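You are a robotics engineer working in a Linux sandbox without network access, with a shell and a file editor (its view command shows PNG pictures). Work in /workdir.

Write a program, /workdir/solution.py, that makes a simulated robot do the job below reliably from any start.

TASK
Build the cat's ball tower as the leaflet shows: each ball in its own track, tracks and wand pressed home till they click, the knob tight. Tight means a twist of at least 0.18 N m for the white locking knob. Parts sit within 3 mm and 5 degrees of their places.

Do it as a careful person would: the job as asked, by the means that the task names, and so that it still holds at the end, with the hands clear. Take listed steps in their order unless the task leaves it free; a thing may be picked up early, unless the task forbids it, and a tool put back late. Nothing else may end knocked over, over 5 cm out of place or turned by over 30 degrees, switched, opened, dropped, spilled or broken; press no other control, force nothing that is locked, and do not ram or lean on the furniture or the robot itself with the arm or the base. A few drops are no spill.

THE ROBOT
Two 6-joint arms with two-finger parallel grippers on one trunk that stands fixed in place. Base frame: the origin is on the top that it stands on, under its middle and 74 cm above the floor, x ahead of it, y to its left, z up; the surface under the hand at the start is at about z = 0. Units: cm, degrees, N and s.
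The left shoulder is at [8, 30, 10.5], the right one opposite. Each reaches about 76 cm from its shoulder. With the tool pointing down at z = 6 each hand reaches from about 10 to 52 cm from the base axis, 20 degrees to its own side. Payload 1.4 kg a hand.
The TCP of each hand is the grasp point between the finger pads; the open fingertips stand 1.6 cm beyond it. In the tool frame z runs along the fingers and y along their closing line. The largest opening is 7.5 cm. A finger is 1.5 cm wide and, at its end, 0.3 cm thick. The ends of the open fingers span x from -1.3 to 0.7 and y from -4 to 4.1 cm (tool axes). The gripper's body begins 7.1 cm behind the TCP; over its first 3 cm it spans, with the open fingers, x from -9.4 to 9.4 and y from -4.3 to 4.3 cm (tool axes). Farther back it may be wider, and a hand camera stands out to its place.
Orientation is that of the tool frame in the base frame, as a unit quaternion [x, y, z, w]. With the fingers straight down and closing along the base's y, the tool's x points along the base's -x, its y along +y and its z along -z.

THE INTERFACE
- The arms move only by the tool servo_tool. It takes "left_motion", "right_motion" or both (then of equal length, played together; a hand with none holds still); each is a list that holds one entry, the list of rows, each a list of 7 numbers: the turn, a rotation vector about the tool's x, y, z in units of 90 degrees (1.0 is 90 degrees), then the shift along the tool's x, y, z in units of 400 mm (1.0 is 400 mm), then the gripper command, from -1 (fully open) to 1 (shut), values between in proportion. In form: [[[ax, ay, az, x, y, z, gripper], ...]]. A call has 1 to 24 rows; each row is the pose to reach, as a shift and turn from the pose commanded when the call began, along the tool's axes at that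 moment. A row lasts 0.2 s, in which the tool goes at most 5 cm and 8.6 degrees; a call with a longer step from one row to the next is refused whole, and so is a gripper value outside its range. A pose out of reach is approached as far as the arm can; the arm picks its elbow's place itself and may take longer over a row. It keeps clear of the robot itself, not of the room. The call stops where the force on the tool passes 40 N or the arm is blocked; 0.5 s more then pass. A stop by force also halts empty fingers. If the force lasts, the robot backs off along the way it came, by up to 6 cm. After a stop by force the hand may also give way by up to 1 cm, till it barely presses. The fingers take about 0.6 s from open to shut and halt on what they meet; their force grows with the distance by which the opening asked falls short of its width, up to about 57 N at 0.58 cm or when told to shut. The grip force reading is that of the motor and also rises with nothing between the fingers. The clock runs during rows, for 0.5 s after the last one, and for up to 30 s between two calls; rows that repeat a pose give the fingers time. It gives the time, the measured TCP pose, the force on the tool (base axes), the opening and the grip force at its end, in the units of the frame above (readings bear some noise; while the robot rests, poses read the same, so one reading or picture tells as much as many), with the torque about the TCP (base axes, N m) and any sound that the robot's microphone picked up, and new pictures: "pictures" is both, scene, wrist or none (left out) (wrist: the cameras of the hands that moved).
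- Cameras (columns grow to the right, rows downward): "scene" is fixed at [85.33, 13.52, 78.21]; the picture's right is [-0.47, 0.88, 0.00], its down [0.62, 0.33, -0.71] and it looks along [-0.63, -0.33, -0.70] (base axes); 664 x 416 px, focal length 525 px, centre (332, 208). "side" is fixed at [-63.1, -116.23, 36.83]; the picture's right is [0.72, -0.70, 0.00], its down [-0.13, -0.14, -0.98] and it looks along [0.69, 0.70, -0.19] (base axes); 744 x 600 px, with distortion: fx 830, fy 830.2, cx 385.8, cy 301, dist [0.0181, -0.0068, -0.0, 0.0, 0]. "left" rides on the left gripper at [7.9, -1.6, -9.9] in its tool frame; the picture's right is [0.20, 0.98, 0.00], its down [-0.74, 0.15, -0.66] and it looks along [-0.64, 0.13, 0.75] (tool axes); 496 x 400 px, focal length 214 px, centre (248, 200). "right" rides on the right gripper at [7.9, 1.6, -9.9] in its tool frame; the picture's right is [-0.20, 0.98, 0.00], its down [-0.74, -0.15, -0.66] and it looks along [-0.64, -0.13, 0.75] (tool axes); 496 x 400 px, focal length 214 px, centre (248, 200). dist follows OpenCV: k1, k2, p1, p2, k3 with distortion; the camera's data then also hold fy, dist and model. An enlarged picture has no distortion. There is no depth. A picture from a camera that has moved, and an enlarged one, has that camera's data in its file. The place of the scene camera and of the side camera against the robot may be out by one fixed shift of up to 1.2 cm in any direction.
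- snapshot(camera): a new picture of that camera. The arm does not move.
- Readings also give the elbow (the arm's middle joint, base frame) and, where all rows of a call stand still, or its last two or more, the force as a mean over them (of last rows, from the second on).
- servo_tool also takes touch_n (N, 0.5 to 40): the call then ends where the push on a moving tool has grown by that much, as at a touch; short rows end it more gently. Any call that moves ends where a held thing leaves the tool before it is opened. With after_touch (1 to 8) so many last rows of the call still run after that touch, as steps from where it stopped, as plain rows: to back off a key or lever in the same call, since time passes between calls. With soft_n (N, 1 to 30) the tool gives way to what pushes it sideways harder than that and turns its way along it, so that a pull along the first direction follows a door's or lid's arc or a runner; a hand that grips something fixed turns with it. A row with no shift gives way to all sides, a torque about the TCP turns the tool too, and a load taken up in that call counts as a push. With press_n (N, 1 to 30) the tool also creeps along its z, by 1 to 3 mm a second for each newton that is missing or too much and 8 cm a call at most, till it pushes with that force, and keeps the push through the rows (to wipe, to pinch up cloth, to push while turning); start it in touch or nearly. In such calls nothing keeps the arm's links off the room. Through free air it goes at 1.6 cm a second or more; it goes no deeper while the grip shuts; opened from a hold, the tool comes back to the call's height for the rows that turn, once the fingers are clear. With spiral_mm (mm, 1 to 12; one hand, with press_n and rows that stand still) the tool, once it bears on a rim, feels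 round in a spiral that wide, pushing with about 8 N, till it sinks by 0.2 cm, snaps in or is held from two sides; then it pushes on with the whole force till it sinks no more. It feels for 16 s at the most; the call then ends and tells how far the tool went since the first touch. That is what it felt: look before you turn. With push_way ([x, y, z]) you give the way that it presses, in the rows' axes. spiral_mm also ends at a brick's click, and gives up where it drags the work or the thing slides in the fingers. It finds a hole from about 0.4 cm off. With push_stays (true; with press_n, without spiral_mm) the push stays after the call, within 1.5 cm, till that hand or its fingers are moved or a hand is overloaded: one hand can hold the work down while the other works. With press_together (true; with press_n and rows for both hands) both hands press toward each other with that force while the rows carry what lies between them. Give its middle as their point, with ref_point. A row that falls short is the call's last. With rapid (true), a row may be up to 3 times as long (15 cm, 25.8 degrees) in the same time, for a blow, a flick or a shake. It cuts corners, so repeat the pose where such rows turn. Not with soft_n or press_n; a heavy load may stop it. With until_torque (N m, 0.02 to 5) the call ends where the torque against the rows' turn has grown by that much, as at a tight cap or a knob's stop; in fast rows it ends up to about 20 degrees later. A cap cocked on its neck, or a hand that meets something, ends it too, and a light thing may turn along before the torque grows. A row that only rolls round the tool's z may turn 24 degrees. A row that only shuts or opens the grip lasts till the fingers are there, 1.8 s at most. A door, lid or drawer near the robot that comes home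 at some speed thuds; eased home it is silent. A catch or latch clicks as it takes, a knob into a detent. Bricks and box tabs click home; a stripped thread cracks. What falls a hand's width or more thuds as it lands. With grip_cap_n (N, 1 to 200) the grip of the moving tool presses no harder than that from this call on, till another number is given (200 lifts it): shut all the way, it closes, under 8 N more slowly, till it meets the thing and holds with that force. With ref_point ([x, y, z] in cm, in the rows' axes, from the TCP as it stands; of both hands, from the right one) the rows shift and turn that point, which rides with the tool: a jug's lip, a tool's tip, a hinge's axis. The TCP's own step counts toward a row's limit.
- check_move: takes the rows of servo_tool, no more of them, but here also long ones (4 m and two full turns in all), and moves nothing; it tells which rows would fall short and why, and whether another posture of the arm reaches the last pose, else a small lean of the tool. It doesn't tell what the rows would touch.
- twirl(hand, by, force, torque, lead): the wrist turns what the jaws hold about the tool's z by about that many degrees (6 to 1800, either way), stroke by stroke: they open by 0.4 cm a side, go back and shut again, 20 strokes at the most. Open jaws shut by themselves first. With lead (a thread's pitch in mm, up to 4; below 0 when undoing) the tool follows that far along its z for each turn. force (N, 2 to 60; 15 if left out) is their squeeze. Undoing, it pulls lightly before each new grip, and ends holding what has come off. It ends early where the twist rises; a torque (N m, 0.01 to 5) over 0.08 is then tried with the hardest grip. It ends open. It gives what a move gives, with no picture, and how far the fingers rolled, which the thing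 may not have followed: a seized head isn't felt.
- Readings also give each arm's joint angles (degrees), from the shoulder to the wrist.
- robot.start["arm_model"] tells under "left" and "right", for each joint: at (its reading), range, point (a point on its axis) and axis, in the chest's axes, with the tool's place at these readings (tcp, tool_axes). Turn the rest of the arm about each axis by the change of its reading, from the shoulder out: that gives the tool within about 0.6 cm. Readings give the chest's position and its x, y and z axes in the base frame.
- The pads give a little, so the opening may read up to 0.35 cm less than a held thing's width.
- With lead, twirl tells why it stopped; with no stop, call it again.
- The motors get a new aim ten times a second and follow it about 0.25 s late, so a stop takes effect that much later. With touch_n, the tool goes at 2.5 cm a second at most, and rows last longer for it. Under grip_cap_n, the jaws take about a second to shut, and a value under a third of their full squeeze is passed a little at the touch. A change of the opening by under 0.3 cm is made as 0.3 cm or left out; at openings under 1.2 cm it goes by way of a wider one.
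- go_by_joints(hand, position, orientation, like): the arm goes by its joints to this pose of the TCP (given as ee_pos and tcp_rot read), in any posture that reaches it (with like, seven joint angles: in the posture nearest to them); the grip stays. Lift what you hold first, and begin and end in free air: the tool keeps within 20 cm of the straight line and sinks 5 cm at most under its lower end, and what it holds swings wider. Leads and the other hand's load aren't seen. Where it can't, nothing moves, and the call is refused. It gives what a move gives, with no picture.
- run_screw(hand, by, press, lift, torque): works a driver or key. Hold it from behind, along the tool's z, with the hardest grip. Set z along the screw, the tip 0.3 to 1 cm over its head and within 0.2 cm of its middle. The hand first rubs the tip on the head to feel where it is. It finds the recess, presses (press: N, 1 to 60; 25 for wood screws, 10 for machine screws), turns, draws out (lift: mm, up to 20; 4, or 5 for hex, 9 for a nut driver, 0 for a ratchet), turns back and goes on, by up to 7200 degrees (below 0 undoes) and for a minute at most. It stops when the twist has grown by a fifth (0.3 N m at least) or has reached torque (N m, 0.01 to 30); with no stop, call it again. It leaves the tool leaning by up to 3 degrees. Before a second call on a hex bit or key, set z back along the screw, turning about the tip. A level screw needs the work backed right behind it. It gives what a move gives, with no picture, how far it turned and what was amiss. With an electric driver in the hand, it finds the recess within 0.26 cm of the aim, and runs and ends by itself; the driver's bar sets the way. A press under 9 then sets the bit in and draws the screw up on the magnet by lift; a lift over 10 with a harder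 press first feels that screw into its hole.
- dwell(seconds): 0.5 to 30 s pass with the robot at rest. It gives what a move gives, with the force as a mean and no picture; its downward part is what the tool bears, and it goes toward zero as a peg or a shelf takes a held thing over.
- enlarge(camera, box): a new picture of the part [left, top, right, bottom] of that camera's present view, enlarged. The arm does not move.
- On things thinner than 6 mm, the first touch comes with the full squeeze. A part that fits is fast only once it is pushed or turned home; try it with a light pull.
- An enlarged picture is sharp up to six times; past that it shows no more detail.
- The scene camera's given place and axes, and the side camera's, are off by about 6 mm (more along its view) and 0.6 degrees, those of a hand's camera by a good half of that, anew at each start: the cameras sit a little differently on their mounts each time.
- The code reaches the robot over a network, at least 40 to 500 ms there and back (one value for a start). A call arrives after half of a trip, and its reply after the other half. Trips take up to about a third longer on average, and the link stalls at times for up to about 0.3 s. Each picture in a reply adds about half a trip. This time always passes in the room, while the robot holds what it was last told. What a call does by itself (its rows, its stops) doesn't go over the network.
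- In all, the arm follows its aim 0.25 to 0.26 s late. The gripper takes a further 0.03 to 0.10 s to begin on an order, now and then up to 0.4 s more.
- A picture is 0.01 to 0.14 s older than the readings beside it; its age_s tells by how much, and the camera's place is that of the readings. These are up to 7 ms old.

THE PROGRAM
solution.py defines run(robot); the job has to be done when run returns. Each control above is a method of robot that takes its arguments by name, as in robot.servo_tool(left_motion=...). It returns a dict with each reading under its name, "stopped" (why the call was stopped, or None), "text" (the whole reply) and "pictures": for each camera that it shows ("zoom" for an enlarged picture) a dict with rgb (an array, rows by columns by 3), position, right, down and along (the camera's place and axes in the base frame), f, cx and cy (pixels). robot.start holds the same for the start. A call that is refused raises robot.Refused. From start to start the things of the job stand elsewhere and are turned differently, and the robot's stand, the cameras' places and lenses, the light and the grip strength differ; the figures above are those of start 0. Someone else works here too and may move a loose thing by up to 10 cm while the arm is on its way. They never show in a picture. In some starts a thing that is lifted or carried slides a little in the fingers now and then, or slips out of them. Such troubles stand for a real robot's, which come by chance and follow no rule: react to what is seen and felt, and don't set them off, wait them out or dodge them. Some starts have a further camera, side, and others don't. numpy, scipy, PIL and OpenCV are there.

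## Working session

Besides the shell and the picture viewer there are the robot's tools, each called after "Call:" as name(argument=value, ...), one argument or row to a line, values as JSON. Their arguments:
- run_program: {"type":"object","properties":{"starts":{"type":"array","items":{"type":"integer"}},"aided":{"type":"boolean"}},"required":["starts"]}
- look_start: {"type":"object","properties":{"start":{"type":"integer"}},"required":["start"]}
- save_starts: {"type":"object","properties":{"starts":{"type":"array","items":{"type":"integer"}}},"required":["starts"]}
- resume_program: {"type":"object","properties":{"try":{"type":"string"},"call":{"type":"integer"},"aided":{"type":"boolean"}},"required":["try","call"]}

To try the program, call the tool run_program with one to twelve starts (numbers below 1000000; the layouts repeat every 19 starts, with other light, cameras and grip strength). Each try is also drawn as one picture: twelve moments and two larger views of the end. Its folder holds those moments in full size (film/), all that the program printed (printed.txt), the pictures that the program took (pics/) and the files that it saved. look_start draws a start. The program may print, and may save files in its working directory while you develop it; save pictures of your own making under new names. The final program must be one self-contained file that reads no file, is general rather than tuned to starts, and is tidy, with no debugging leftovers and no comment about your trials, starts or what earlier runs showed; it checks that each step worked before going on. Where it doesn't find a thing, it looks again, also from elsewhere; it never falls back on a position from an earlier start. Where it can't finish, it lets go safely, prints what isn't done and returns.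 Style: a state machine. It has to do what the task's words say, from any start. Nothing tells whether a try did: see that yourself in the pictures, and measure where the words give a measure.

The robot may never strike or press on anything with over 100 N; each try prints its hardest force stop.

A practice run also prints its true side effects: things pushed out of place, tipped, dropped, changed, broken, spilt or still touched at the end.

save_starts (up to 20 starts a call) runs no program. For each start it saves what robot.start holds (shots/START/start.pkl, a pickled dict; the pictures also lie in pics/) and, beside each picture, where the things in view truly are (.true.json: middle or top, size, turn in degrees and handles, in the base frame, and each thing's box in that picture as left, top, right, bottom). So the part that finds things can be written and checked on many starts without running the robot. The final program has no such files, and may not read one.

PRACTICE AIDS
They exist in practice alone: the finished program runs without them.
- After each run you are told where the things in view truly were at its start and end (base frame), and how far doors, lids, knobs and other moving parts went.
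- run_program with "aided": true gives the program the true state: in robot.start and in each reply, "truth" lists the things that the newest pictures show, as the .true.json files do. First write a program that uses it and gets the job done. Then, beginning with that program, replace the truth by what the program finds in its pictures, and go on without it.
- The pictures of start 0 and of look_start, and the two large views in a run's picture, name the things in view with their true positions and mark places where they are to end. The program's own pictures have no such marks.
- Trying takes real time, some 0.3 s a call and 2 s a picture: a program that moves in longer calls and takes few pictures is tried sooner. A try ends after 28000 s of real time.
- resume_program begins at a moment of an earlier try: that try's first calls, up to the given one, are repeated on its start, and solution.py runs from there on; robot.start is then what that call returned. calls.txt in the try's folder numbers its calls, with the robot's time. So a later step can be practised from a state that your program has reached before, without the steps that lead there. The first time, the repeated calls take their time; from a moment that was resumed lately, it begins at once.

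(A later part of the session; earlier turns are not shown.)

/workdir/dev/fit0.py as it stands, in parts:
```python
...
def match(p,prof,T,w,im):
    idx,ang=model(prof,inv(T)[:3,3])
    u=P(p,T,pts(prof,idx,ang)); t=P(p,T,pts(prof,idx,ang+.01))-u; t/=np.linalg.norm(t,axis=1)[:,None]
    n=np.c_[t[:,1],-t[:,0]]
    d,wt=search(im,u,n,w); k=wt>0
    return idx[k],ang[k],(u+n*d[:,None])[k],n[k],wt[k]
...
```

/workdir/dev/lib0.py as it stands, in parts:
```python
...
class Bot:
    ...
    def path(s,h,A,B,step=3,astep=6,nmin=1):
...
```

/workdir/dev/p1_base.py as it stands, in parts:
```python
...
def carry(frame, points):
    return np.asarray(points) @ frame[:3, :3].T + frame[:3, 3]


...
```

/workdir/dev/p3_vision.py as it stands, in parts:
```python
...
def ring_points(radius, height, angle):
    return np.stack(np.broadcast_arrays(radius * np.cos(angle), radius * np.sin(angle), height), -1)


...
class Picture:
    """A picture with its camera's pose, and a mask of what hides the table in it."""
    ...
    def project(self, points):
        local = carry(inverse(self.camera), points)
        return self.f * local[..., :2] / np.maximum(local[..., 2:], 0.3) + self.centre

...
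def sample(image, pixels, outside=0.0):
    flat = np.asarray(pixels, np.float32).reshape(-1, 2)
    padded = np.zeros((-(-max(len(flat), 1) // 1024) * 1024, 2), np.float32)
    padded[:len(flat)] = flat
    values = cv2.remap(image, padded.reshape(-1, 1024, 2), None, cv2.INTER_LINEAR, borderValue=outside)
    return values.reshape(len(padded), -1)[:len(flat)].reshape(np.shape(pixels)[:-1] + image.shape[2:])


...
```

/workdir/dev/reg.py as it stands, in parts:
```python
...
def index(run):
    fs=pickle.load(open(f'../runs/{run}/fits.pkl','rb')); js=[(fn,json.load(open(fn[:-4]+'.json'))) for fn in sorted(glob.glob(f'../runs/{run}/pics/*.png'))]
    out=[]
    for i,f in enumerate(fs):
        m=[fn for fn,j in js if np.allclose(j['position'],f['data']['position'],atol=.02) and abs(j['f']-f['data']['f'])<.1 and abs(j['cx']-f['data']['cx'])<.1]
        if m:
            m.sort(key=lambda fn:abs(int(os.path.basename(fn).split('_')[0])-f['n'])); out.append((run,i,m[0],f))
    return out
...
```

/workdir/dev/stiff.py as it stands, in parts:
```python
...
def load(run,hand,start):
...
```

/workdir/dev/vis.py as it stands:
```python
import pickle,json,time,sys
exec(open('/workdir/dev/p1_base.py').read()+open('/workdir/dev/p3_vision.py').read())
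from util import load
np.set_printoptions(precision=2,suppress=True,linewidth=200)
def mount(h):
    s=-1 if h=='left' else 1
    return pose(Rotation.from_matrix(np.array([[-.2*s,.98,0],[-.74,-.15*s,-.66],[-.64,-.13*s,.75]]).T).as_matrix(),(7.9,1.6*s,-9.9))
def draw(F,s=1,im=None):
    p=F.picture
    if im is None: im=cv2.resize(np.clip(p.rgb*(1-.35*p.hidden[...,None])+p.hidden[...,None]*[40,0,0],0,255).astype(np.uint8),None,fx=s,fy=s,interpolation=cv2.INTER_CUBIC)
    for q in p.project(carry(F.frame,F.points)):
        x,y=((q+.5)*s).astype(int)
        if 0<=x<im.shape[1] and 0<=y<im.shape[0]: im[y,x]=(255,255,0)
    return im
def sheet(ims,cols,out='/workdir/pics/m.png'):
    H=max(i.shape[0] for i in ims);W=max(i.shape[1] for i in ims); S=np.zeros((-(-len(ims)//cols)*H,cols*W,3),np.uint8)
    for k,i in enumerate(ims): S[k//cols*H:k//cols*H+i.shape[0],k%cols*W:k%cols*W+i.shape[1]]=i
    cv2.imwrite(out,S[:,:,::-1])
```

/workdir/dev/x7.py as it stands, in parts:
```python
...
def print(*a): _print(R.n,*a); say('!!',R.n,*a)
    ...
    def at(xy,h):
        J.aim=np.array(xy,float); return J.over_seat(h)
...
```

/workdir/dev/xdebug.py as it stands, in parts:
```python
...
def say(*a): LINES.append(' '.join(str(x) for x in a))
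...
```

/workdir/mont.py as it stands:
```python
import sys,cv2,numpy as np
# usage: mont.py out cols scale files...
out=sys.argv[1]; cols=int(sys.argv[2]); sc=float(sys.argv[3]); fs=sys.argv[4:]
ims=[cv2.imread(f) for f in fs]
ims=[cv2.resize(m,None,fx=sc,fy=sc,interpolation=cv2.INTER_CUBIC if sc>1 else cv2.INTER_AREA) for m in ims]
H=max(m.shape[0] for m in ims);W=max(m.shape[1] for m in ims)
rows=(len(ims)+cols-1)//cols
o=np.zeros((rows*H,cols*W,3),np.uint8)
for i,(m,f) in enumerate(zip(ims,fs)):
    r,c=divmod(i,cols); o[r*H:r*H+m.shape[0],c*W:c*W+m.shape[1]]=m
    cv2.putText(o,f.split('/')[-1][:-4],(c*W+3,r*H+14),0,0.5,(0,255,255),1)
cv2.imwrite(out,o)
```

```bash
cd /workdir/runs; grep -n -B7 -A1 "fail" 026_start100/say.txt 026_start102/say.txt | cut -c1-210
```

```text
026_start100/say.txt-60-  fit49 98 pink1 sup 0.89 col 0.92 seen 1.00 sd 0.02 0.30 [ 18.84 -40.2    0.39] axis [0. 0.] chg [ 0.14  0.06 -0.01]
026_start100/say.txt-61-  fit50 100 pink1 sup 0.87 col 0.97 seen 1.00 sd 0.02 0.30 [ 18.85 -40.15   0.4 ] axis [-0.  0.] chg [-0.13  0.11  0.  ]
026_start100/say.txt-62-  fit51 102 pink1 sup 0.88 col 0.99 seen 1.00 sd 0.02 0.30 [ 18.84 -40.2    0.34] axis [-0.  0.] chg [-0.15  0.19 -0.06]
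026_start100/say.txt-63-!! 111 DROP pink ball mode 0 from [ 18.83 -40.15   9.24] before ([20.3, -40.8, 4.7], 7) -> ([17.8, -36.4, 2.2], 136)
026_start100/say.txt-64-  fit52 114 yellow1 sup 0.93 col 0.96 seen 1.00 sd 0.02 0.30 [ 19.43 -32.29   0.4 ] axis [-0.  0.] chg [-0.14  0.14 -0.  ]
026_start100/say.txt-65-  fit53 116 yellow1 sup 0.90 col 0.96 seen 1.00 sd 0.02 0.30 [ 19.42 -32.37   0.35] axis [-0. -0.] chg [-0.15 -0.03 -0.05]
026_start100/say.txt-66-  fit54 120 yellow1 sup 0.90 col 0.99 seen 0.83 sd 0.02 0.30 [ 19.2  -32.51   0.41] axis [-0.  0.] chg [0.03 0.11 0.01]
026_start100/say.txt:67:!! 124 fail yellow ball Trouble('the yellow ball is not in the fingers')
026_start100/say.txt-68-126    call {} [ -5.67 -22.36   2.27] [-15.74  -3.27] F [ 3.3 -1.9  9. ] M [-0.03 -0.31 -0.11] gap 5.95 right hand out of reach, approached as far as the arm can: row 1 (row 1: the arm w
026_start100/say.txt-69-127    call {} [ -5.67 -22.36   2.27] [-15.74  -3.27] F [ 2.6 -1.5  9.4] M [-0.01 -0.29 -0.08] gap 5.95 right hand out of reach, approached as far as the arm can: row 1 (row 1: the arm w
026_start100/say.txt-70-128    call {} [ -5.67 -22.36   2.27] [-15.74  -3.27] F [ 3.6 -1.9  9.7] M [-0.02 -0.28 -0.13] gap 5.95 right hand out of reach, approached as far as the arm can: row 1 (row 1: the arm w
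026_start100/say.txt-71-129    call {} [ -9.56 -28.25  -6.39] [-16.49  -3.76] F [ 0.3 -0.9 10.1] M [-0.03 -0.37 -0.14] gap 6.72 right hand out of reach, approached as far as the arm can: row 1 (row 1: the arm w
026_start100/say.txt-72-  fit55 130 orange1 sup 0.90 col 0.00 seen 0.00 sd 0.70 1.98 [ 33.27 -27.96   0.61] axis [0.03 0.11] chg [0.3  0.37 0.1 ]
026_start100/say.txt:73:!! 131 fail orange track Trouble('the orange track is not where it was')
026_start100/say.txt-74-133    call {} [ -9.39 -28.08  -6.51] [-15.93  -3.17] F [ 2.6 -1.5  7.1] M [ 0.05 -0.12 -0.07] gap 5.88 right hand out of reach, approached as far as the arm can: row 1 (row 1: the arm w
--
026_start102/say.txt-38-  fit35 28 red3 sup 0.76 col 0.93 seen 1.00 sd 0.02 0.17 [ 38.93 -63.43  -0.23] axis [-0.1  -0.34] chg [ 0.93 -1.14 -0.93]
026_start102/say.txt-39-  fit36 30 red3 sup 0.80 col 0.93 seen 1.00 sd 0.02 0.17 [ 38.86 -63.34  -0.23] axis [-0.11 -0.42] chg [ 1.41 -1.73 -0.93]
026_start102/say.txt-40-  fit37 34 red3 sup 0.71 col 0.90 seen 1.00 sd 0.02 0.21 [ 38.77 -63.31  -0.38] axis [-0.14 -0.2 ] chg [ 1.13 -1.51 -1.08]
026_start102/say.txt-41-41    call {} [ 11.74 -37.51   1.  ] [-0.02 -0.08] F [-5.   3.7 -4.9] M [-0.09  0.03  0.03] gap 3.04 heard: thud [('wand', [34.8, -57.3, 2.4], 96, 6.0), ('foot', [27.8, -25.6, 3.0], 0, 4
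026_start102/say.txt-42-!! 45 DROP wand mode 0 from [ 38.49 -63.03  18.31] before ([39.4, -63.4, 6.5], 1) -> ([34.8, -57.3, 2.4], 96)
026_start102/say.txt-43-  fit38 48 white1 sup 0.58 col 0.67 seen 1.00 sd 0.02 0.23 [ 28.86 -63.1   -0.22] axis [ 0.02 -0.16] chg [-0.1   0.04 -0.32]
026_start102/say.txt-44-  fit39 52 white1 sup 0.53 col 0.62 seen 1.00 sd 0.02 0.22 [ 28.84 -63.02  -0.32] axis [ 0.18 -0.24] chg [-0.03  0.08 -0.1 ]
026_start102/say.txt:45:!! 53 fail knob Trouble('the knob is not where it was')
026_start102/say.txt-46-  fit40 59 blue1 sup 0.78 col 0.99 seen 1.00 sd 0.01 0.12 [31.11 15.32  0.49] axis [ 0.22 -0.7 ] chg [ 0.39 -0.03  0.09]
```

```bash
cd /workdir/runs; sed -n 68p 026_start100/say.txt | cut -c150-900; python - <<'EOF'
import pickle,numpy as np
L=pickle.load(open('/workdir/runs/026_start100/log.pkl','rb'))
for e in L:
    if 113<=e['n']<=128:
        s=e['state']; print(e['n'],e['name'],np.round(s['right_ee_pos'],1),s['right_joint angles'],s['right_finger_gap'],s['right_ft_force'],e['rep'].get('stopped'), [l for l in e['rep']['text'].split('\n') if 'reach' in l or 'block' in l][:1])
EOF
sed -n 1,38p 026_start102/say.txt | cut -c1-150; cd 026_start100;  python /workdir/mont.py /tmp/m.png 3 1 fit053.jpg fit054.jpg fit055.jpg ../026_start102/fit037.jpg ../026_start102/fit038.jpg ../026_start102/fit039.jpg
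```

```text
 the arm can: row 1 (row 1: the arm would meet the robot's body; short by 2.2 cm and 5.0 degrees) [('yellow', [26.1, -39.2, 2.2], 62, 64.0), ('foot', [23.7, -4.4, 3.0], 0, 127.0)]
113 servo_tool [ 20.6 -33.4  10.2] [-21.3, -22.6, 0.0, 127.3, 72.6, 92.2, 39.2] 6.07 [4.8, -2.4, 3.0] None []
114 enlarge [ 20.6 -33.4  10.2] [-21.3, -22.6, 0.0, 127.3, 72.6, 92.2, 39.2] 6.07 [4.8, -2.4, 3.0] None []
115 servo_tool [ 20.5 -33.    6.9] [-19.6, -22.2, 0.0, 134.6, 65.0, 92.6, 39.6] 6.07 [-1.4, -1.1, 3.1] None []
116 enlarge [ 20.5 -33.    6.9] [-19.6, -22.2, 0.0, 134.6, 65.0, 92.6, 39.6] 6.07 [-1.4, -1.1, 3.1] None []
117 servo_tool [ 21.4 -32.5   3.4] [-19.6, -20.2, 0.0, 141.8, 54.1, 89.9, 39.6] 6.02 [1.3, 1.1, 8.1] None []
118 servo_tool [ 21.9 -32.8   3. ] [-19.8, -19.3, 0.0, 142.0, 52.3, 90.2, 39.7] 6.0 [2.1, 3.2, 8.3] None []
119 servo_tool [ 21.7 -33.4   3.2] [-19.8, -20.5, 0.0, 142.0, 52.5, 92.1, 39.6] 6.0 [8.3, 1.1, 8.2] None []
120 enlarge [ 21.7 -33.4   3.2] [-19.8, -20.5, 0.0, 142.0, 52.5, 92.1, 39.6] 6.0 [8.3, 1.1, 8.2] None []
121 servo_tool [ 21.6 -33.4   3.1] [-20.1, -20.4, 0.0, 142.2, 52.6, 92.3, 39.8] 5.98 [9.1, 6.1, 12.6] None []
122 servo_tool [ 21.4 -33.5   3.1] [-20.8, -20.4, 0.0, 142.3, 52.7, 92.2, 40.3] 5.95 [10.2, 6.3, 13.5] None []
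123 servo_tool [ 21.1 -33.3   3. ] [-20.7, -20.5, 0.0, 142.5, 53.3, 92.2, 40.3] 5.93 [10.7, 3.7, 15.4] None []
124 servo_tool [ 15.3 -32.9   2.1] [-21.4, -18.8, 0.0, 145.7, 61.8, 97.5, 40.6] 1.22 [2.5, 1.6, 4.0] None []
125 servo_tool [ 13.7 -33.8   2.7] [-21.4, -19.0, 0.0, 145.3, 65.1, 101.7, 38.4] 5.95 [4.1, -1.9, 9.1] None []
126 servo_tool [ 13.7 -33.8   2.7] [-21.4, -19.0, 0.0, 145.3, 65.1, 101.7, 38.4] 5.95 [3.3, -1.9, 9.0] None ["right hand out of reach, approached as far as the arm can: row 1 (row 1: the arm would meet the robot's body; short by 2.2 cm and 5.0 degrees)"]
127 servo_tool [ 13.7 -33.8   2.7] [-21.4, -19.0, 0.0, 145.3, 65.1, 101.7, 38.4] 5.95 [2.6, -1.5, 9.4] None ["right hand out of reach, approached as far as the arm can: row 1 (row 1: the arm would meet the robot's body; short by 0.9 cm and 0.0 degrees)"]
128 servo_tool [ 13.7 -33.8   2.7] [-21.4, -19.0, 0.0, 145.3, 65.1, 101.7, 38.4] 5.95 [3.6, -1.9, 9.7] None ["right hand out of reach, approached as far as the arm can: row 1 (row 1: the arm would meet the robot's body; short by 0.9 cm and 0.0 degrees)"]
0 STATE survey None right 0 0 t 0.0
  fit0 11 purple1 sup 0.62 col 0.91 seen 0.44 sd 0.35 0.44 [ 27.62 -24.    -0.08] axis [2.32 0.91] chg [-0.04 -2.12 -0.08]
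  fit1 11 teal1 sup 0.59 col 0.99 seen 0.85 sd 0.04 0.32 [24.02  1.93  0.38] axis [1.08 0.36] chg [ 0.72 -0.57 -0.02]
  fit2 11 teal1 sup 0.64 col 0.99 seen 0.88 sd 0.04 0.18 [24.42  2.62 -0.08] axis [-0.84 -1.58] chg [ 0.27 -0.73 -0.48]
  fit3 11 orange1 sup 0.20 col 0.58 seen 0.38 sd 0.32 1.20 [19.82 55.97  0.51] axis [-0.06  0.23] chg [-1.08  0.97  0.11]
  fit4 11 orange1 sup 0.31 col 0.61 seen 0.44 sd 0.23 0.80 [ 7.8  59.34  0.77] axis [0.57 0.77] chg [-0.2   0.76  0.37]
  fit5 11 orange1 sup 0.32 col 0.54 seen 0.79 sd 0.09 0.38 [ 8.06 64.1  -0.46] axis [ 0.45 -1.7 ] chg [ 0.06 -0.21 -0.86]
  fit6 11 blue1 sup 0.79 col 0.87 seen 0.91 sd 0.11 0.72 [33.35 15.14  0.65] axis [-1.73 -0.04] chg [ 0.5  -0.41  0.25]
  fit7 11 blue1 sup 0.78 col 0.86 seen 0.97 sd 0.08 0.68 [33.01 15.35  0.37] axis [-0.9  -0.57] chg [ 0.74 -0.2  -0.03]
  fit8 11 blue1 sup 0.75 col 0.96 seen 1.00 sd 0.05 0.47 [32.73 15.04  0.25] axis [-0.15 -0.42] chg [ 0.47  0.06 -0.15]
  fit9 11 yellow1 sup 0.22 col 0.64 seen 1.00 sd 0.24 0.30 [18.92 55.99  0.45] axis [0. 0.] chg [0.03 0.68 0.05]
  fit10 11 yellow1 sup 0.32 col 0.68 seen 1.00 sd 0.31 0.30 [20.36 62.07  0.47] axis [-0.  0.] chg [-0.09  0.55  0.07]
  fit11 22 purple1 sup 0.65 col 0.99 seen 0.84 sd 0.02 0.14 [ 28.38 -24.29   0.42] axis [-3.78 -1.71] chg [-0.27 -0.44  0.42]
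  fit12 22 purple1 sup 0.65 col 1.00 seen 0.97 sd 0.01 0.18 [ 26.62 -25.43   0.02] axis [-0.35  0.1 ] chg [-0.06  0.39  0.02]
  fit13 22 purple1 sup 0.62 col 1.00 seen 0.95 sd 0.01 0.17 [ 26.64 -25.47  -0.04] axis [ 0.14 -0.24] chg [-0.04  0.35 -0.04]
  fit14 22 purple1 sup 0.58 col 1.00 seen 0.71 sd 0.02 0.18 [ 26.86 -25.61  -0.16] axis [-0.07 -0.12] chg [ 0.18  0.21 -0.16]
  fit15 22 teal1 sup 0.66 col 0.98 seen 0.67 sd 0.08 0.37 [22.28  2.    0.3 ] axis [1.76 0.69] chg [ 0.68  0.35 -0.1 ]
  fit16 22 teal1 sup 0.67 col 0.99 seen 0.90 sd 0.05 0.20 [22.81  1.72  0.56] axis [0.53 0.6 ] chg [0.36 0.07 0.16]
  fit17 22 orange1 sup 0.57 col 0.99 seen 0.20 sd 0.34 1.08 [ 32.5  -49.81   1.07] axis [0.22 0.85] chg [-0.59 -2.33  0.67]
  fit18 22 orange1 sup 0.63 col 0.99 seen 0.94 sd 0.06 0.21 [ 32.98 -50.29   0.33] axis [-1.48  0.65] chg [ 0.61  0.06 -0.07]
  fit19 22 orange1 sup 0.62 col 0.96 seen 0.80 sd 0.06 0.27 [ 32.32 -49.9    0.74] axis [0.15 0.02] chg [-0.05  0.45  0.34]
  fit20 22 orange1 sup 0.58 col 0.96 seen 0.57 sd 0.06 0.50 [ 32.74 -50.41   0.07] axis [-1.65  0.4 ] chg [ 1.09 -0.77 -0.33]
  fit21 22 blue1 sup 0.74 col 1.00 seen 0.91 sd 0.30 0.67 [31.88 15.34  0.22] axis [ 0.15 -0.46] chg [ 0.2   0.36 -0.18]
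  fit22 22 blue1 sup 0.70 col 1.00 seen 0.81 sd 0.36 0.66 [32.28 15.38  0.14] axis [ 0.2  -0.34] chg [ 0.01  0.4  -0.26]
  fit23 22 yellow1 sup 0.96 col 1.00 seen 0.35 sd 0.29 0.30 [ 19.33 -55.16   0.5 ] axis [-0. -0.] chg [-0.34 -0.8   0.1 ]
  fit24 22 yellow1 sup 0.96 col 1.00 seen 1.00 sd 0.17 0.30 [ 19.47 -55.48   0.28] axis [0. 0.] chg [-0.    0.05 -0.12]
  fit25 22 yellow1 sup 0.96 col 1.00 seen 1.00 sd 0.15 0.30 [ 19.52 -55.65   0.23] axis [ 0. -0.] chg [ 0.04 -0.12 -0.17]
  fit26 22 pink1 sup 0.95 col 1.00 seen 1.00 sd 0.24 0.30 [ 19.65 -63.2    0.38] axis [-0. -0.] chg [-0.02 -0.87 -0.02]
  fit27 22 pink1 sup 0.94 col 0.99 seen 0.85 sd 0.23 0.30 [ 19.61 -63.26   0.47] axis [-0. -0.] chg [-0.05 -0.54  0.07]
  fit28 22 green1 sup 0.77 col 0.96 seen 1.00 sd 0.14 0.30 [ 19.19 -47.55   0.16] axis [-0. -0.] chg [-0.09  0.   -0.24]
  fit29 22 green1 sup 0.82 col 0.98 seen 1.00 sd 0.12 0.30 [ 19.27 -47.81  -0.12] axis [-0. -0.] chg [-0.01 -0.26 -0.52]
  fit30 22 green1 sup 0.69 col 0.96 seen 1.00 sd 0.10 0.30 [ 19.34 -47.69   0.26] axis [0. 0.] chg [ 0.06  0.06 -0.14]
  fit31 22 red3 sup 0.76 col 0.94 seen 1.00 sd 0.26 0.28 [ 38.06 -63.6    0.33] axis [-0.02  0.03] chg [-0.6   0.93 -0.37]
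  fit32 22 red3 sup 0.54 col 0.06 seen 0.00 sd 0.22 0.29 [ 31.92 -55.13   0.65] axis [-0.01 -0.01] chg [ 0.32  1.4  -0.05]
22 STATE search None right 0 0 t 43.3
  fit33 25 white1 sup 0.63 col 0.77 seen 1.00 sd 0.03 0.27 [ 28.96 -63.14   0.1 ] axis [0.13 0.01] chg [-0.  -0.1 -0.3]
  fit34 26 red3 sup 0.73 col 0.89 seen 0.74 sd 0.06 0.23 [ 38.44 -63.46   0.07] axis [-0.24 -0.28] chg [ 0.7  -0.66 -0.63]
  fit35 28 red3 sup 0.76 col 0.93 seen 1.00 sd 0.02 0.17 [ 38.93 -63.43  -0.23] axis [-0.1  -0.34] chg [ 0.93 -1.14 -0.93]
```

View /tmp/m.png

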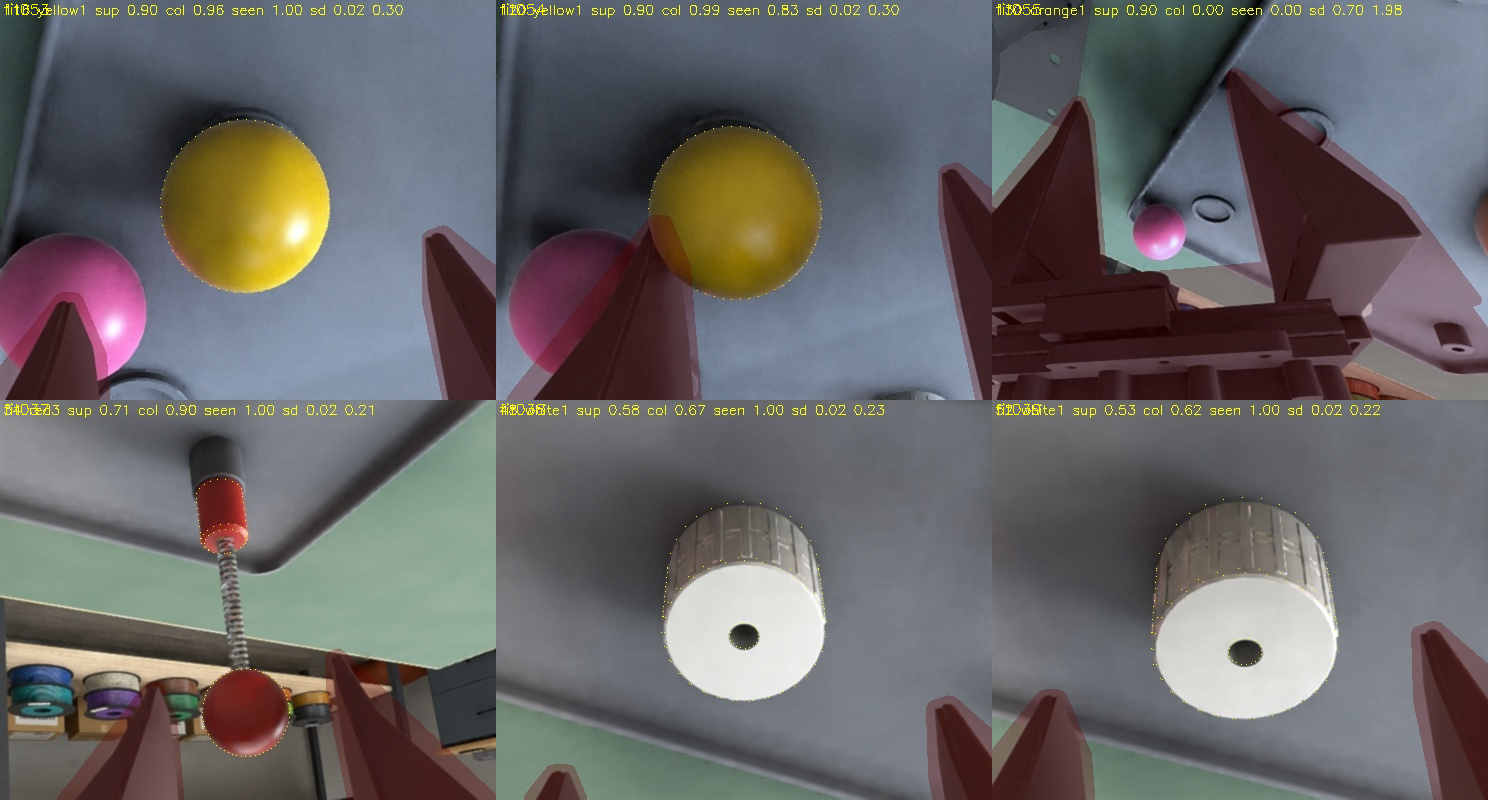

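```bash
cd /workdir/dev; cat > sup.py <<'EOF'
import glob,re,collections,numpy as np,pickle,sys
d=collections.defaultdict(list)
key={'purple':'foot','teal':'teal track','orange':'orange track','blue':'cover','white':'knob','red':'wand','yellow':'yellow','pink':'pink','green':'green'}
for run in sys.argv[1:]:
  for f in glob.glob(f'/workdir/runs/{run}_*/say.txt'):
    try: L=pickle.load(open(f.replace('say.txt','log.pkl'),'rb'))
    except: continue
    truth={}; at={}
    for e in L:
        for t in e['rep'].get('truth',[]):
            if 'tray' not in t['name'] and 'shirt' not in t['name']: truth[t['name']]=t['centre']
        at[e['n']]=dict(truth)
    st=None
    for l in open(f):
        m=re.match(r'\d+ STATE (\w+)',l)
        if m: st=m.group(1)
        m=re.match(r'  fit(\d+) (\d+) ([a-z]+)(\d) sup ([\d.]+) col ([\d.]+) seen ([\d.]+) sd ([\d.]+) [\d.]+ \[(.*?)\]',l)
        if m:
            c=m.group(3); p=np.array(m.group(9).split(),float)
            t=[v for k,v in at.get(int(m.group(2)),{}).items() if key[c] in k and (c=='purple' or 'foot' not in k)]
            if not t: continue
            dist=min(np.hypot(*(p[:2]-np.array(x)[:2])) for x in t)
            grp='find' if st in('survey','search') else 'approach' if st=='approach' else 'tower'
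            if float(m.group(8))<=0.25: d[(c,grp,dist<3.0)].append((float(m.group(5)),float(m.group(6)),f.split('/')[-2][4:]+':'+m.group(1)))
for k in sorted(d):
    v=sorted(d[k],reverse=not k[2])
    print(k,len(v),'med %.2f'%np.median([x[0] for x in v]),' '.join('%.2f/%.2f(%s)'%x for x in v[:4]))
EOF
python sup.py 022 024 026
```

```text
('blue', 'approach', np.True_) 54 med 0.79 0.72/0.88(start27:85) 0.72/0.90(start27:84) 0.72/0.91(start27:83) 0.72/0.95(start56:90)
('blue', 'find', np.False_) 1 med 0.42 0.42/0.40(start35:22)
('blue', 'find', np.True_) 101 med 0.76 0.56/1.00(start27:9) 0.67/0.94(start100:9) 0.68/0.84(start28:12) 0.68/0.99(start39:9)
('blue', 'tower', np.True_) 258 med 0.88 0.53/0.92(start56:99) 0.54/0.83(start35:95) 0.55/0.81(start41:89) 0.55/0.85(start35:97)
('green', 'approach', np.True_) 54 med 0.82 0.64/0.98(start56:81) 0.69/0.95(start27:74) 0.72/0.97(start56:82) 0.75/0.97(start36:76)
('green', 'find', np.False_) 1 med 0.80 0.80/0.95(start36:26)
('green', 'find', np.True_) 80 med 0.84 0.61/0.88(start103:26) 0.66/0.90(start101:24) 0.66/0.95(start103:25) 0.69/0.96(start102:30)
('green', 'tower', np.True_) 55 med 0.83 0.54/0.61(start34:91) 0.65/0.63(start26:80) 0.65/0.64(start26:82) 0.66/0.57(start32:86)
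('orange', 'approach', np.True_) 57 med 0.61 0.51/0.99(start56:70) 0.52/0.99(start27:61) 0.52/0.99(start56:69) 0.53/0.94(start33:67)
('orange', 'find', np.False_) 20 med 0.32 0.63/0.96(start36:18) 0.61/0.96(start36:17) 0.61/0.93(start105:8) 0.35/0.70(start41:5)
('orange', 'find', np.True_) 111 med 0.63 0.47/0.85(start103:53) 0.48/0.87(start103:52) 0.48/0.88(start103:51) 0.51/0.99(start103:20)
('orange', 'tower', np.True_) 96 med 0.59 0.49/0.98(start33:78) 0.49/0.99(start27:72) 0.49/0.99(start33:70) 0.49/0.99(start33:72)
('pink', 'approach', np.True_) 54 med 0.88 0.75/0.97(start30:51) 0.76/0.81(start56:59) 0.78/0.87(start56:60) 0.78/0.94(start39:55)
('pink', 'find', np.False_) 1 med 0.94 0.94/1.00(start36:24)
('pink', 'find', np.True_) 75 med 0.94 0.60/0.97(start103:47) 0.76/0.98(start105:43) 0.77/0.98(start105:42) 0.80/0.72(start32:25)
('pink', 'tower', np.True_) 54 med 0.88 0.48/0.82(start34:65) 0.57/0.75(start32:64) 0.67/0.93(start34:63) 0.67/0.94(start32:62)
('purple', 'find', np.False_) 6 med 0.49 0.60/0.97(start24:1) 0.54/0.97(start105:15) 0.50/0.90(start103:17) 0.48/0.96(start100:1)
('purple', 'find', np.True_) 96 med 0.63 0.47/0.98(start56:13) 0.48/0.99(start33:16) 0.51/1.00(start26:11) 0.52/0.97(start36:13)
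('purple', 'tower', np.False_) 1 med 0.17 0.17/0.45(start39:66)
('purple', 'tower', np.True_) 848 med 0.56 0.42/0.97(start56:48) 0.43/0.92(start56:56) 0.43/0.95(start56:54) 0.44/0.85(start27:104)
('red', 'approach', np.False_) 11 med 0.15 0.18/0.00(start32:335) 0.16/0.00(start32:286) 0.16/0.00(start32:264) 0.16/0.00(start32:246)
('red', 'approach', np.True_) 54 med 0.80 0.55/0.78(start39:153) 0.59/0.81(start27:141) 0.64/0.86(start56:150) 0.70/0.78(start32:148)
('red', 'find', np.False_) 117 med 0.20 0.78/0.95(start25:25) 0.75/0.96(start36:29) 0.67/0.94(start101:25) 0.65/0.86(start103:27)
('red', 'find', np.True_) 151 med 0.20 0.11/0.26(start32:227) 0.12/0.03(start32:300) 0.13/0.10(start32:281) 0.13/0.15(start32:367)
('red', 'tower', np.True_) 149 med 0.80 0.66/0.82(start25:172) 0.67/0.79(start26:155) 0.68/0.79(start26:146) 0.69/0.75(start56:154)
('teal', 'approach', np.True_) 54 med 0.69 0.60/1.00(start56:42) 0.61/1.00(start27:39) 0.61/1.00(start56:43) 0.62/1.00(start27:40)
('teal', 'find', np.False_) 4 med 0.12 0.21/0.56(start100:16) 0.14/0.61(start100:17) 0.10/0.47(start35:15) 0.07/0.45(start100:18)
('teal', 'find', np.True_) 114 med 0.65 0.49/1.00(start27:5) 0.50/0.99(start27:3) 0.52/1.00(start27:4) 0.53/0.99(start56:15)
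('teal', 'tower', np.True_) 101 med 0.68 0.59/0.99(start33:46) 0.60/0.98(start33:50) 0.60/0.98(start33:52) 0.60/0.98(start33:54)
('white', 'approach', np.True_) 54 med 0.78 0.58/0.55(start42:107) 0.59/0.58(start42:108) 0.62/0.54(start24:104) 0.67/0.19(start56:107)
('white', 'find', np.False_) 7 med 0.27 0.48/0.52(start103:30) 0.32/0.45(start103:31) 0.27/0.47(start35:35) 0.27/0.43(start35:34)
('white', 'find', np.True_) 44 med 0.72 0.53/0.62(start102:39) 0.53/0.67(start103:29) 0.56/0.67(start103:32) 0.56/0.74(start56:32)
('white', 'tower', np.True_) 523 med 0.75 0.18/0.63(start32:195) 0.51/0.40(start32:169) 0.60/0.40(start32:192) 0.61/0.43(start32:160)
('yellow', 'approach', np.True_) 54 med 0.87 0.76/0.96(start32:35) 0.77/0.97(start56:34) 0.80/0.92(start32:34) 0.80/0.97(start27:32)
('yellow', 'find', np.False_) 3 med 0.38 0.74/0.84(start33:12) 0.38/0.63(start36:7) 0.22/0.64(start102:9)
('yellow', 'find', np.True_) 72 med 0.93 0.72/0.97(start103:50) 0.80/0.80(start32:22) 0.81/0.87(start32:23) 0.84/1.00(start102:50)
('yellow', 'tower', np.True_) 54 med 0.86 0.74/0.98(start27:33) 0.75/0.89(start36:37) 0.79/0.88(start36:39) 0.80/0.89(start31:39)
```

```bash
cd /workdir/runs; python /workdir/mont.py /tmp/m.png 3 0.8 026_start103/fit029.jpg 026_start103/fit030.jpg 026_start103/fit031.jpg 026_start103/fit032.jpg 024_start35/fit034.jpg 024_start56/fit032.jpg; python /workdir/mont.py /tmp/m2.png 2 1 026_start101/pics/$(ls 026_start101/pics | grep "scene.png" | tail -1) 026_start103/pics/$(ls 026_start103/pics | grep "scene.png" | tail -1) 026_start105/pics/$(ls 026_start105/pics | grep "scene.png" | tail -1) 026_start102/pics/$(ls 026_start102/pics | grep "scene.png" | tail -1)
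```

```text
(no output)
```

View /tmp/m.png

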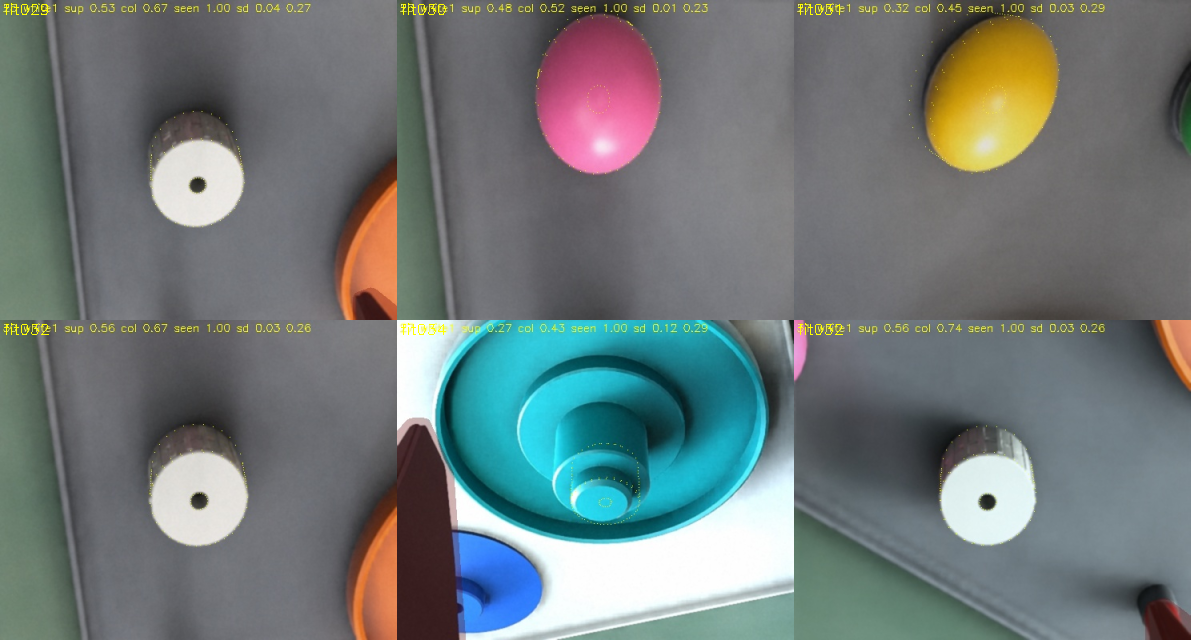

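View /tmp/m2.png

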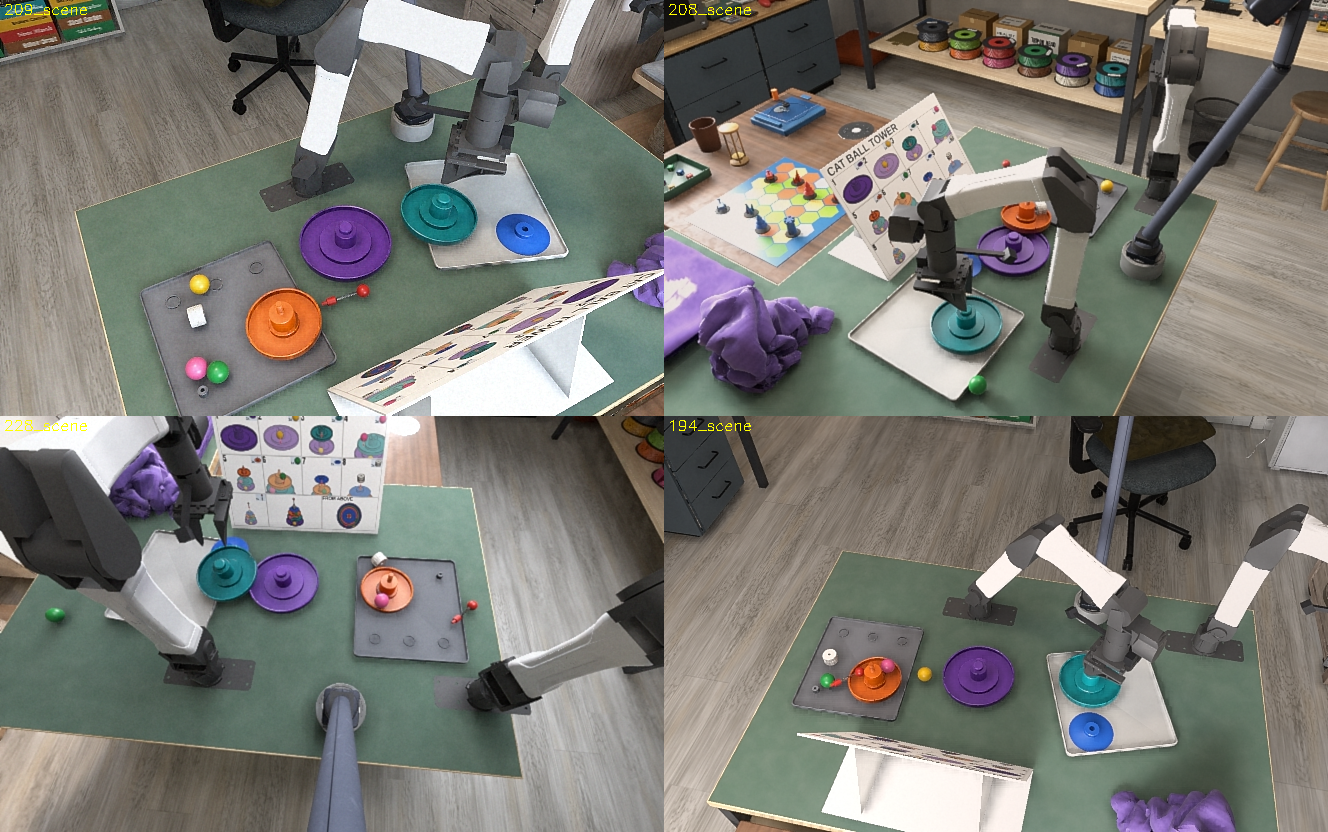

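```bash
cd /workdir/dev; cat reg.py; cat refit.py | head -40; nproc
```

```text
# regression over logged fits: python reg.py out.pkl [large|small|all] runs...
from vis import *
import glob,os
from multiprocessing import Pool
def index(run):
    fs=pickle.load(open(f'../runs/{run}/fits.pkl','rb')); js=[(fn,json.load(open(fn[:-4]+'.json'))) for fn in sorted(glob.glob(f'../runs/{run}/pics/*.png'))]
    out=[]
    for i,f in enumerate(fs):
        m=[fn for fn,j in js if np.allclose(j['position'],f['data']['position'],atol=.02) and abs(j['f']-f['data']['f'])<.1 and abs(j['cx']-f['data']['cx'])<.1]
        if m:
            m.sort(key=lambda fn:abs(int(os.path.basename(fn).split('_')[0])-f['n'])); out.append((run,i,m[0],f))
    return out
def mk(l):
    out=[]
    for k,(c,b) in enumerate(l):
        x=[s for v in SHAPES.values() for s in v if s.colour==c]
        x=x[sum(cc==c for cc,_ in l[:k])]; out.append(x.raised(b-x.bottom))
    return out
def fit(item):
    run,i,fn,f=item
    p=Picture(load(fn)); p.camera=f['camera']; p.hidden=np.unpackbits(f['hidden'])[:p.hidden.size].reshape(p.hidden.shape).astype(np.float32); p.tool=f['tool']
    return Fit(p,mk(f['shapes']),f['guess'],f['spread'],mk(f.get('riders',[])))
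def one(item):
    t=time.time(); F=fit(item); f=item[3]
    return dict(run=item[0],i=item[1],text=f['text'],old=f['frame'],new=F.frame,sup=F.support,col=F.colour,doubt=F.doubt,t=time.time()-t,osup=float(f['text'].split()[3]))
if __name__=='__main__':
    cv2.setNumThreads(1)
    items=[x for r in sys.argv[3:] for x in index(r)]
    big=lambda f:f['shapes'][0][0] in('purple','teal','orange','blue')
    items=[x for x in items if sys.argv[2]=='all' or big(x[3])==(sys.argv[2]=='large')]
    res=Pool(2).map(one,items,4); pickle.dump(res,open(sys.argv[1],'wb'))
    print(len(res),'mean t %.2f'%np.mean([r['t'] for r in res]),'sup %.3f -> %.3f'%(np.mean([r['osup'] for r in res]),np.mean([r['sup'] for r in res])))
    for r in res:
        d=r['new'][:3,3]-r['old'][:3,3]
        if abs(r['sup']-r['osup'])>.04 or np.linalg.norm(d)>.15: print(r['run'],r['i'],r['text'][:32],'-> %.2f %.2f'%(r['sup'],r['col']),d,np.degrees(r['old'][:2,2]),np.degrees(r['new'][:2,2]))
from vis import *
import glob,os
def refit(run,idx,shapes=None,spread=None,off=(0,0,0)):
    f=pickle.load(open(f'../runs/{run}/fits.pkl','rb'))[idx]
    for fn in sorted(glob.glob(f'../runs/{run}/pics/*.png')):
        j=json.load(open(fn[:-4]+'.json'))
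        if np.allclose(j['position'],f['data']['position'],atol=.02) and abs(j['f']-f['data']['f'])<.1 and abs(j['cx']-f['data']['cx'])<.1: found=fn
    p=Picture(load(found)); p.camera=f['camera']; p.hidden=np.unpackbits(f['hidden'])[:p.hidden.size].reshape(p.hidden.shape).astype(np.float32)
    p.tool=f['tool']
    def mk(l):
        out=[]
        for k,(c,b) in enumerate(l):
            x=[s for v in SHAPES.values() for s in v if s.colour==c]
            x=x[sum(cc==c for cc,_ in l[:k])]; out.append(x.raised(b-x.bottom))
        return out
    return Fit(p,shapes or mk(f['shapes']),shifted(f['guess'],np.array(off,float)),spread or f['spread'],mk(f.get('riders',[])))
if __name__=='__main__':
    ims=[]
    for i in map(int,sys.argv[2:]):
        t=time.time(); F=refit(sys.argv[1],i); ims.append(draw(F)); print(i,'sup %.2f col %.2f sd %.2f %.2f'%(F.support,F.colour,F.doubt,F.tilt_doubt/DEG),F.place,np.degrees(F.axis[:2]),F.change[:3],'%.1fs'%(time.time()-t))
    sheet(ims,3)
2
```

```bash
cd /workdir/dev; cat > wk.py <<'EOF'
from reg import *
def one2(item):
    run,i,fn,f=item
    p=Picture(load(fn)); p.camera=f['camera']; p.hidden=np.unpackbits(f['hidden'])[:p.hidden.size].reshape(p.hidden.shape).astype(np.float32)
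    top=f['shapes'][0][1]+2.5
    px=p.project(carry(f['frame'],ring_points(1.2,top,np.arange(24)*np.pi/12)))
    ok=sample(p.hidden,px,1.0)<.01
    h=sample(p.hsv,px)[ok]
    c=sample(p.hsv,p.project(carry(f['frame'],[[0,0,top]])))[0]
    return run,i,float(f['text'].split()[3]),ok.sum(),*(np.median(h,0)[1:] if len(h) else (9,9)),c[2],f['shapes'][0][1]
if __name__=='__main__':
    runs=[os.path.basename(r) for p in ('022','024','026') for r in glob.glob(f'../runs/{p}_*')]
    items=[x for r in runs for x in index(r) if x[3]['shapes'][0][0]=='white']
    res=Pool(2).map(one2,items,8)
    print(len(res))
    for r in sorted(res,key=lambda r:r[2])[:32]: print('%s %d sup %.2f n %d sat %.2f val %.0f centre %.0f z %.1f'%r)
    good=[r for r in res if r[2]>.6]
    print('sat'); 
    for r in sorted(good,key=lambda r:-r[4])[:8]: print('%s %d sup %.2f n %d sat %.2f val %.0f centre %.0f z %.1f'%r)
    print('val')
    for r in sorted(good,key=lambda r:r[5])[:8]: print('%s %d sup %.2f n %d sat %.2f val %.0f centre %.0f z %.1f'%r)
EOF
OMP_NUM_THREADS=1 python wk.py
```

```text
630
024_start35 33 sup 0.17 n 24 sat 0.06 val 235 centre 252 z 0.0
024_start35 36 sup 0.17 n 24 sat 0.07 val 231 centre 247 z 0.0
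024_start35 37 sup 0.18 n 24 sat 0.09 val 246 centre 255 z 0.0
024_start32 195 sup 0.18 n 14 sat 0.03 val 155 centre 182 z 15.9
024_start35 34 sup 0.27 n 24 sat 0.82 val 226 centre 231 z 0.0
024_start35 35 sup 0.27 n 24 sat 0.81 val 238 centre 240 z 0.0
024_start32 197 sup 0.30 n 22 sat 0.16 val 180 centre 49 z 15.9
024_start32 199 sup 0.30 n 21 sat 0.16 val 173 centre 140 z 15.9
026_start103 31 sup 0.32 n 24 sat 0.92 val 210 centre 225 z 0.0
026_start103 30 sup 0.48 n 24 sat 0.58 val 207 centre 231 z 0.0
024_start32 169 sup 0.51 n 13 sat 0.03 val 237 centre 90 z 15.9
026_start103 29 sup 0.53 n 24 sat 0.03 val 232 centre 48 z 0.0
026_start102 39 sup 0.53 n 24 sat 0.02 val 218 centre 51 z 0.0
024_start56 32 sup 0.56 n 24 sat 0.07 val 243 centre 38 z 0.0
026_start103 32 sup 0.56 n 24 sat 0.03 val 228 centre 46 z 0.0
024_start32 201 sup 0.57 n 24 sat 0.03 val 241 centre 92 z 15.9
024_start42 107 sup 0.58 n 24 sat 0.08 val 227 centre 39 z 0.0
026_start102 38 sup 0.58 n 24 sat 0.02 val 228 centre 40 z 0.0
022_start26 28 sup 0.59 n 24 sat 0.03 val 237 centre 38 z 0.0
024_start42 108 sup 0.59 n 24 sat 0.07 val 249 centre 55 z 0.0
024_start32 192 sup 0.60 n 14 sat 0.03 val 220 centre 91 z 15.9
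026_start101 32 sup 0.60 n 24 sat 0.01 val 240 centre 48 z 0.0
024_start32 160 sup 0.61 n 18 sat 0.02 val 224 centre 68 z 15.9
022_start24 104 sup 0.62 n 24 sat 0.04 val 220 centre 37 z 0.0
024_start32 163 sup 0.62 n 17 sat 0.02 val 233 centre 61 z 15.9
024_start56 130 sup 0.63 n 24 sat 0.08 val 128 centre 33 z 0.0
024_start32 166 sup 0.63 n 20 sat 0.02 val 242 centre 25 z 15.9
024_start32 186 sup 0.63 n 18 sat 0.02 val 228 centre 86 z 15.9
024_start32 189 sup 0.63 n 18 sat 0.02 val 253 centre 112 z 15.9
024_start38 161 sup 0.63 n 13 sat 0.00 val 255 centre 128 z 15.9
026_start102 33 sup 0.63 n 24 sat 0.00 val 255 centre 69 z 0.0
024_start56 132 sup 0.64 n 24 sat 0.08 val 134 centre 31 z 0.0
sat
024_start39 119 sup 0.86 n 22 sat 0.18 val 157 centre 45 z 0.0
024_start39 104 sup 0.78 n 24 sat 0.16 val 180 centre 52 z 0.0
024_start39 129 sup 0.78 n 24 sat 0.16 val 224 centre 55 z 0.0
024_start39 147 sup 0.74 n 24 sat 0.16 val 219 centre 55 z 0.0
024_start39 133 sup 0.77 n 24 sat 0.16 val 209 centre 46 z 0.0
024_start39 143 sup 0.72 n 24 sat 0.15 val 215 centre 51 z 0.0
024_start39 137 sup 0.75 n 24 sat 0.15 val 244 centre 58 z 0.0
024_start39 127 sup 0.74 n 24 sat 0.15 val 232 centre 54 z 0.0
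val
024_start33 113 sup 0.76 n 22 sat 0.10 val 75 centre 30 z 0.0
024_start36 111 sup 0.82 n 22 sat 0.13 val 81 centre 33 z 0.0
022_start24 107 sup 0.75 n 22 sat 0.05 val 81 centre 58 z 0.0
024_start36 109 sup 0.82 n 22 sat 0.13 val 84 centre 29 z 0.0
024_start36 107 sup 0.80 n 22 sat 0.13 val 85 centre 30 z 0.0
024_start42 134 sup 0.75 n 24 sat 0.13 val 86 centre 57 z 0.0
024_start42 130 sup 0.74 n 24 sat 0.13 val 90 centre 60 z 0.0
024_start33 119 sup 0.74 n 22 sat 0.11 val 90 centre 45 z 0.0
```

```bash
cd /workdir/runs; python - <<'EOF'
import pickle,numpy as np,glob,re,collections
L=pickle.load(open('/workdir/runs/026_start100/log.pkl','rb'))
for e in L:
    if e['n'] in(126,): print({k:(v if k not in('text','truth') else '') for k,v in e['rep'].items()})
    if e['n'] in(126,129,133): print(e['rep']['text'].split('\n')[-3:], len(list(e['args'].values())[0][0]))
c=collections.Counter()
for f in glob.glob('02[24]_*/say.txt'):
    t=open(f).read()
    for m in re.finditer(r'(\d+) STATE verify (.*?) (left|right).*?\n(?:.*\n)*?(\d+) STATE',t):
        c[(m.group(2),int(m.group(4))-int(m.group(1)))]+=1
print(sorted(c.items()))
n=collections.Counter()
for f in glob.glob('02[24]_*/log.pkl'):
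    for e in pickle.load(open(f,'rb')):
        if 'reach' in e['rep']['text'] or e['rep'].get('stopped'): n[(f[:12],e['tag'],str(e['rep'].get('stopped'))[:40])]+=1
print(n)
s=pickle.load(open(glob.glob('/workdir/shots/*/start.pkl')[0],'rb')); print(s['arm_model']['right']['range'])
EOF
```

```text
{'stopped': None, 'text': '', 'clock': 226.0, 'left_ee_pos': [14.48, 54.57, 15.86], 'left_tcp_rot': [-0.563, 0.825, 0.045, 0.029], 'left_ft_force': [0.3, -0.2, 0.5], 'left_moment': [-0.03, 0.06, -0.02], 'left_finger_gap': 4.2, 'left_grasp_force': 0.1, 'left_joint angles': [-69.3, 2.1, 0.0, 94.1, 78.2, 92.4, -0.8], 'left_elbow': [7.11, 32.81, 36.91], 'right_ee_pos': [13.72, -33.76, 2.7], 'right_tcp_rot': [0.484, 0.864, -0.114, -0.082], 'right_ft_force': [3.3, -1.9, 9.0], 'right_moment': [-0.03, -0.31, -0.11], 'right_finger_gap': 5.95, 'right_grasp_force': 0.0, 'right_joint angles': [-21.4, -19.0, 0.0, 145.3, 65.1, 101.7, 38.4], 'right_elbow': [-0.12, -27.59, 35.52], 'right hand out of reach, approached as far as the arm can': "row 1 (row 1: the arm would meet the robot's body; short by 2.2 cm and 5.0 degrees)", "right joints allow a turn about the tool's z of": [0.0, -10.0], 'chest position': [-0.01, -0.0, 10.5], 'chest axes': [[1.0, 0.0, 0.0001], [0.0, 1.0, -0.0001], [-0.0001, 0.0001, 1.0]], 'truth': ''}
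["right joints allow a turn about the tool's z of: [0.0, -10.0]", 'chest position: [-0.01, -0.0, 10.5]', 'chest axes: [[1.0, 0.0, 0.0001], [0.0, 1.0, -0.0001], [-0.0001, 0.0001, 1.0]]'] 13
["right joints allow a turn about the tool's z of: [0.0, -10.0]", 'chest position: [-0.01, -0.0, 10.5]', 'chest axes: [[1.0, 0.0, 0.0001], [0.0, 1.0, -0.0001], [-0.0001, 0.0001, 1.0]]'] 23
["right joints allow a turn about the tool's z of: [0.0, -10.0]", 'chest position: [-0.01, -0.0, 10.5]', 'chest axes: [[1.0, 0.0, 0.0], [0.0, 1.0, -0.0001], [0.0, 0.0001, 1.0]]'] 10
[(('cover', 1), 18), (('green ball', 1), 18), (('knob', 2), 18), (('orange track', 1), 18), (('pink ball', 1), 18), (('teal track', 1), 18), (('wand', 1), 18), (('yellow ball', 1), 18)]
Counter({('024_start42/', 'align', 'None'): 6, ('024_start39/', 'search', 'None'): 1, ('022_start24/', 'carry_over', 'stopped in row 7 (right hand): the held '): 1})
[[-148.0, 173.0], [-88.0, 118.0], [0.0, 0.0], [2.0, 175.0], [-88.0, 88.0], [2.0, 178.0], [-118.0, 118.0]]
```

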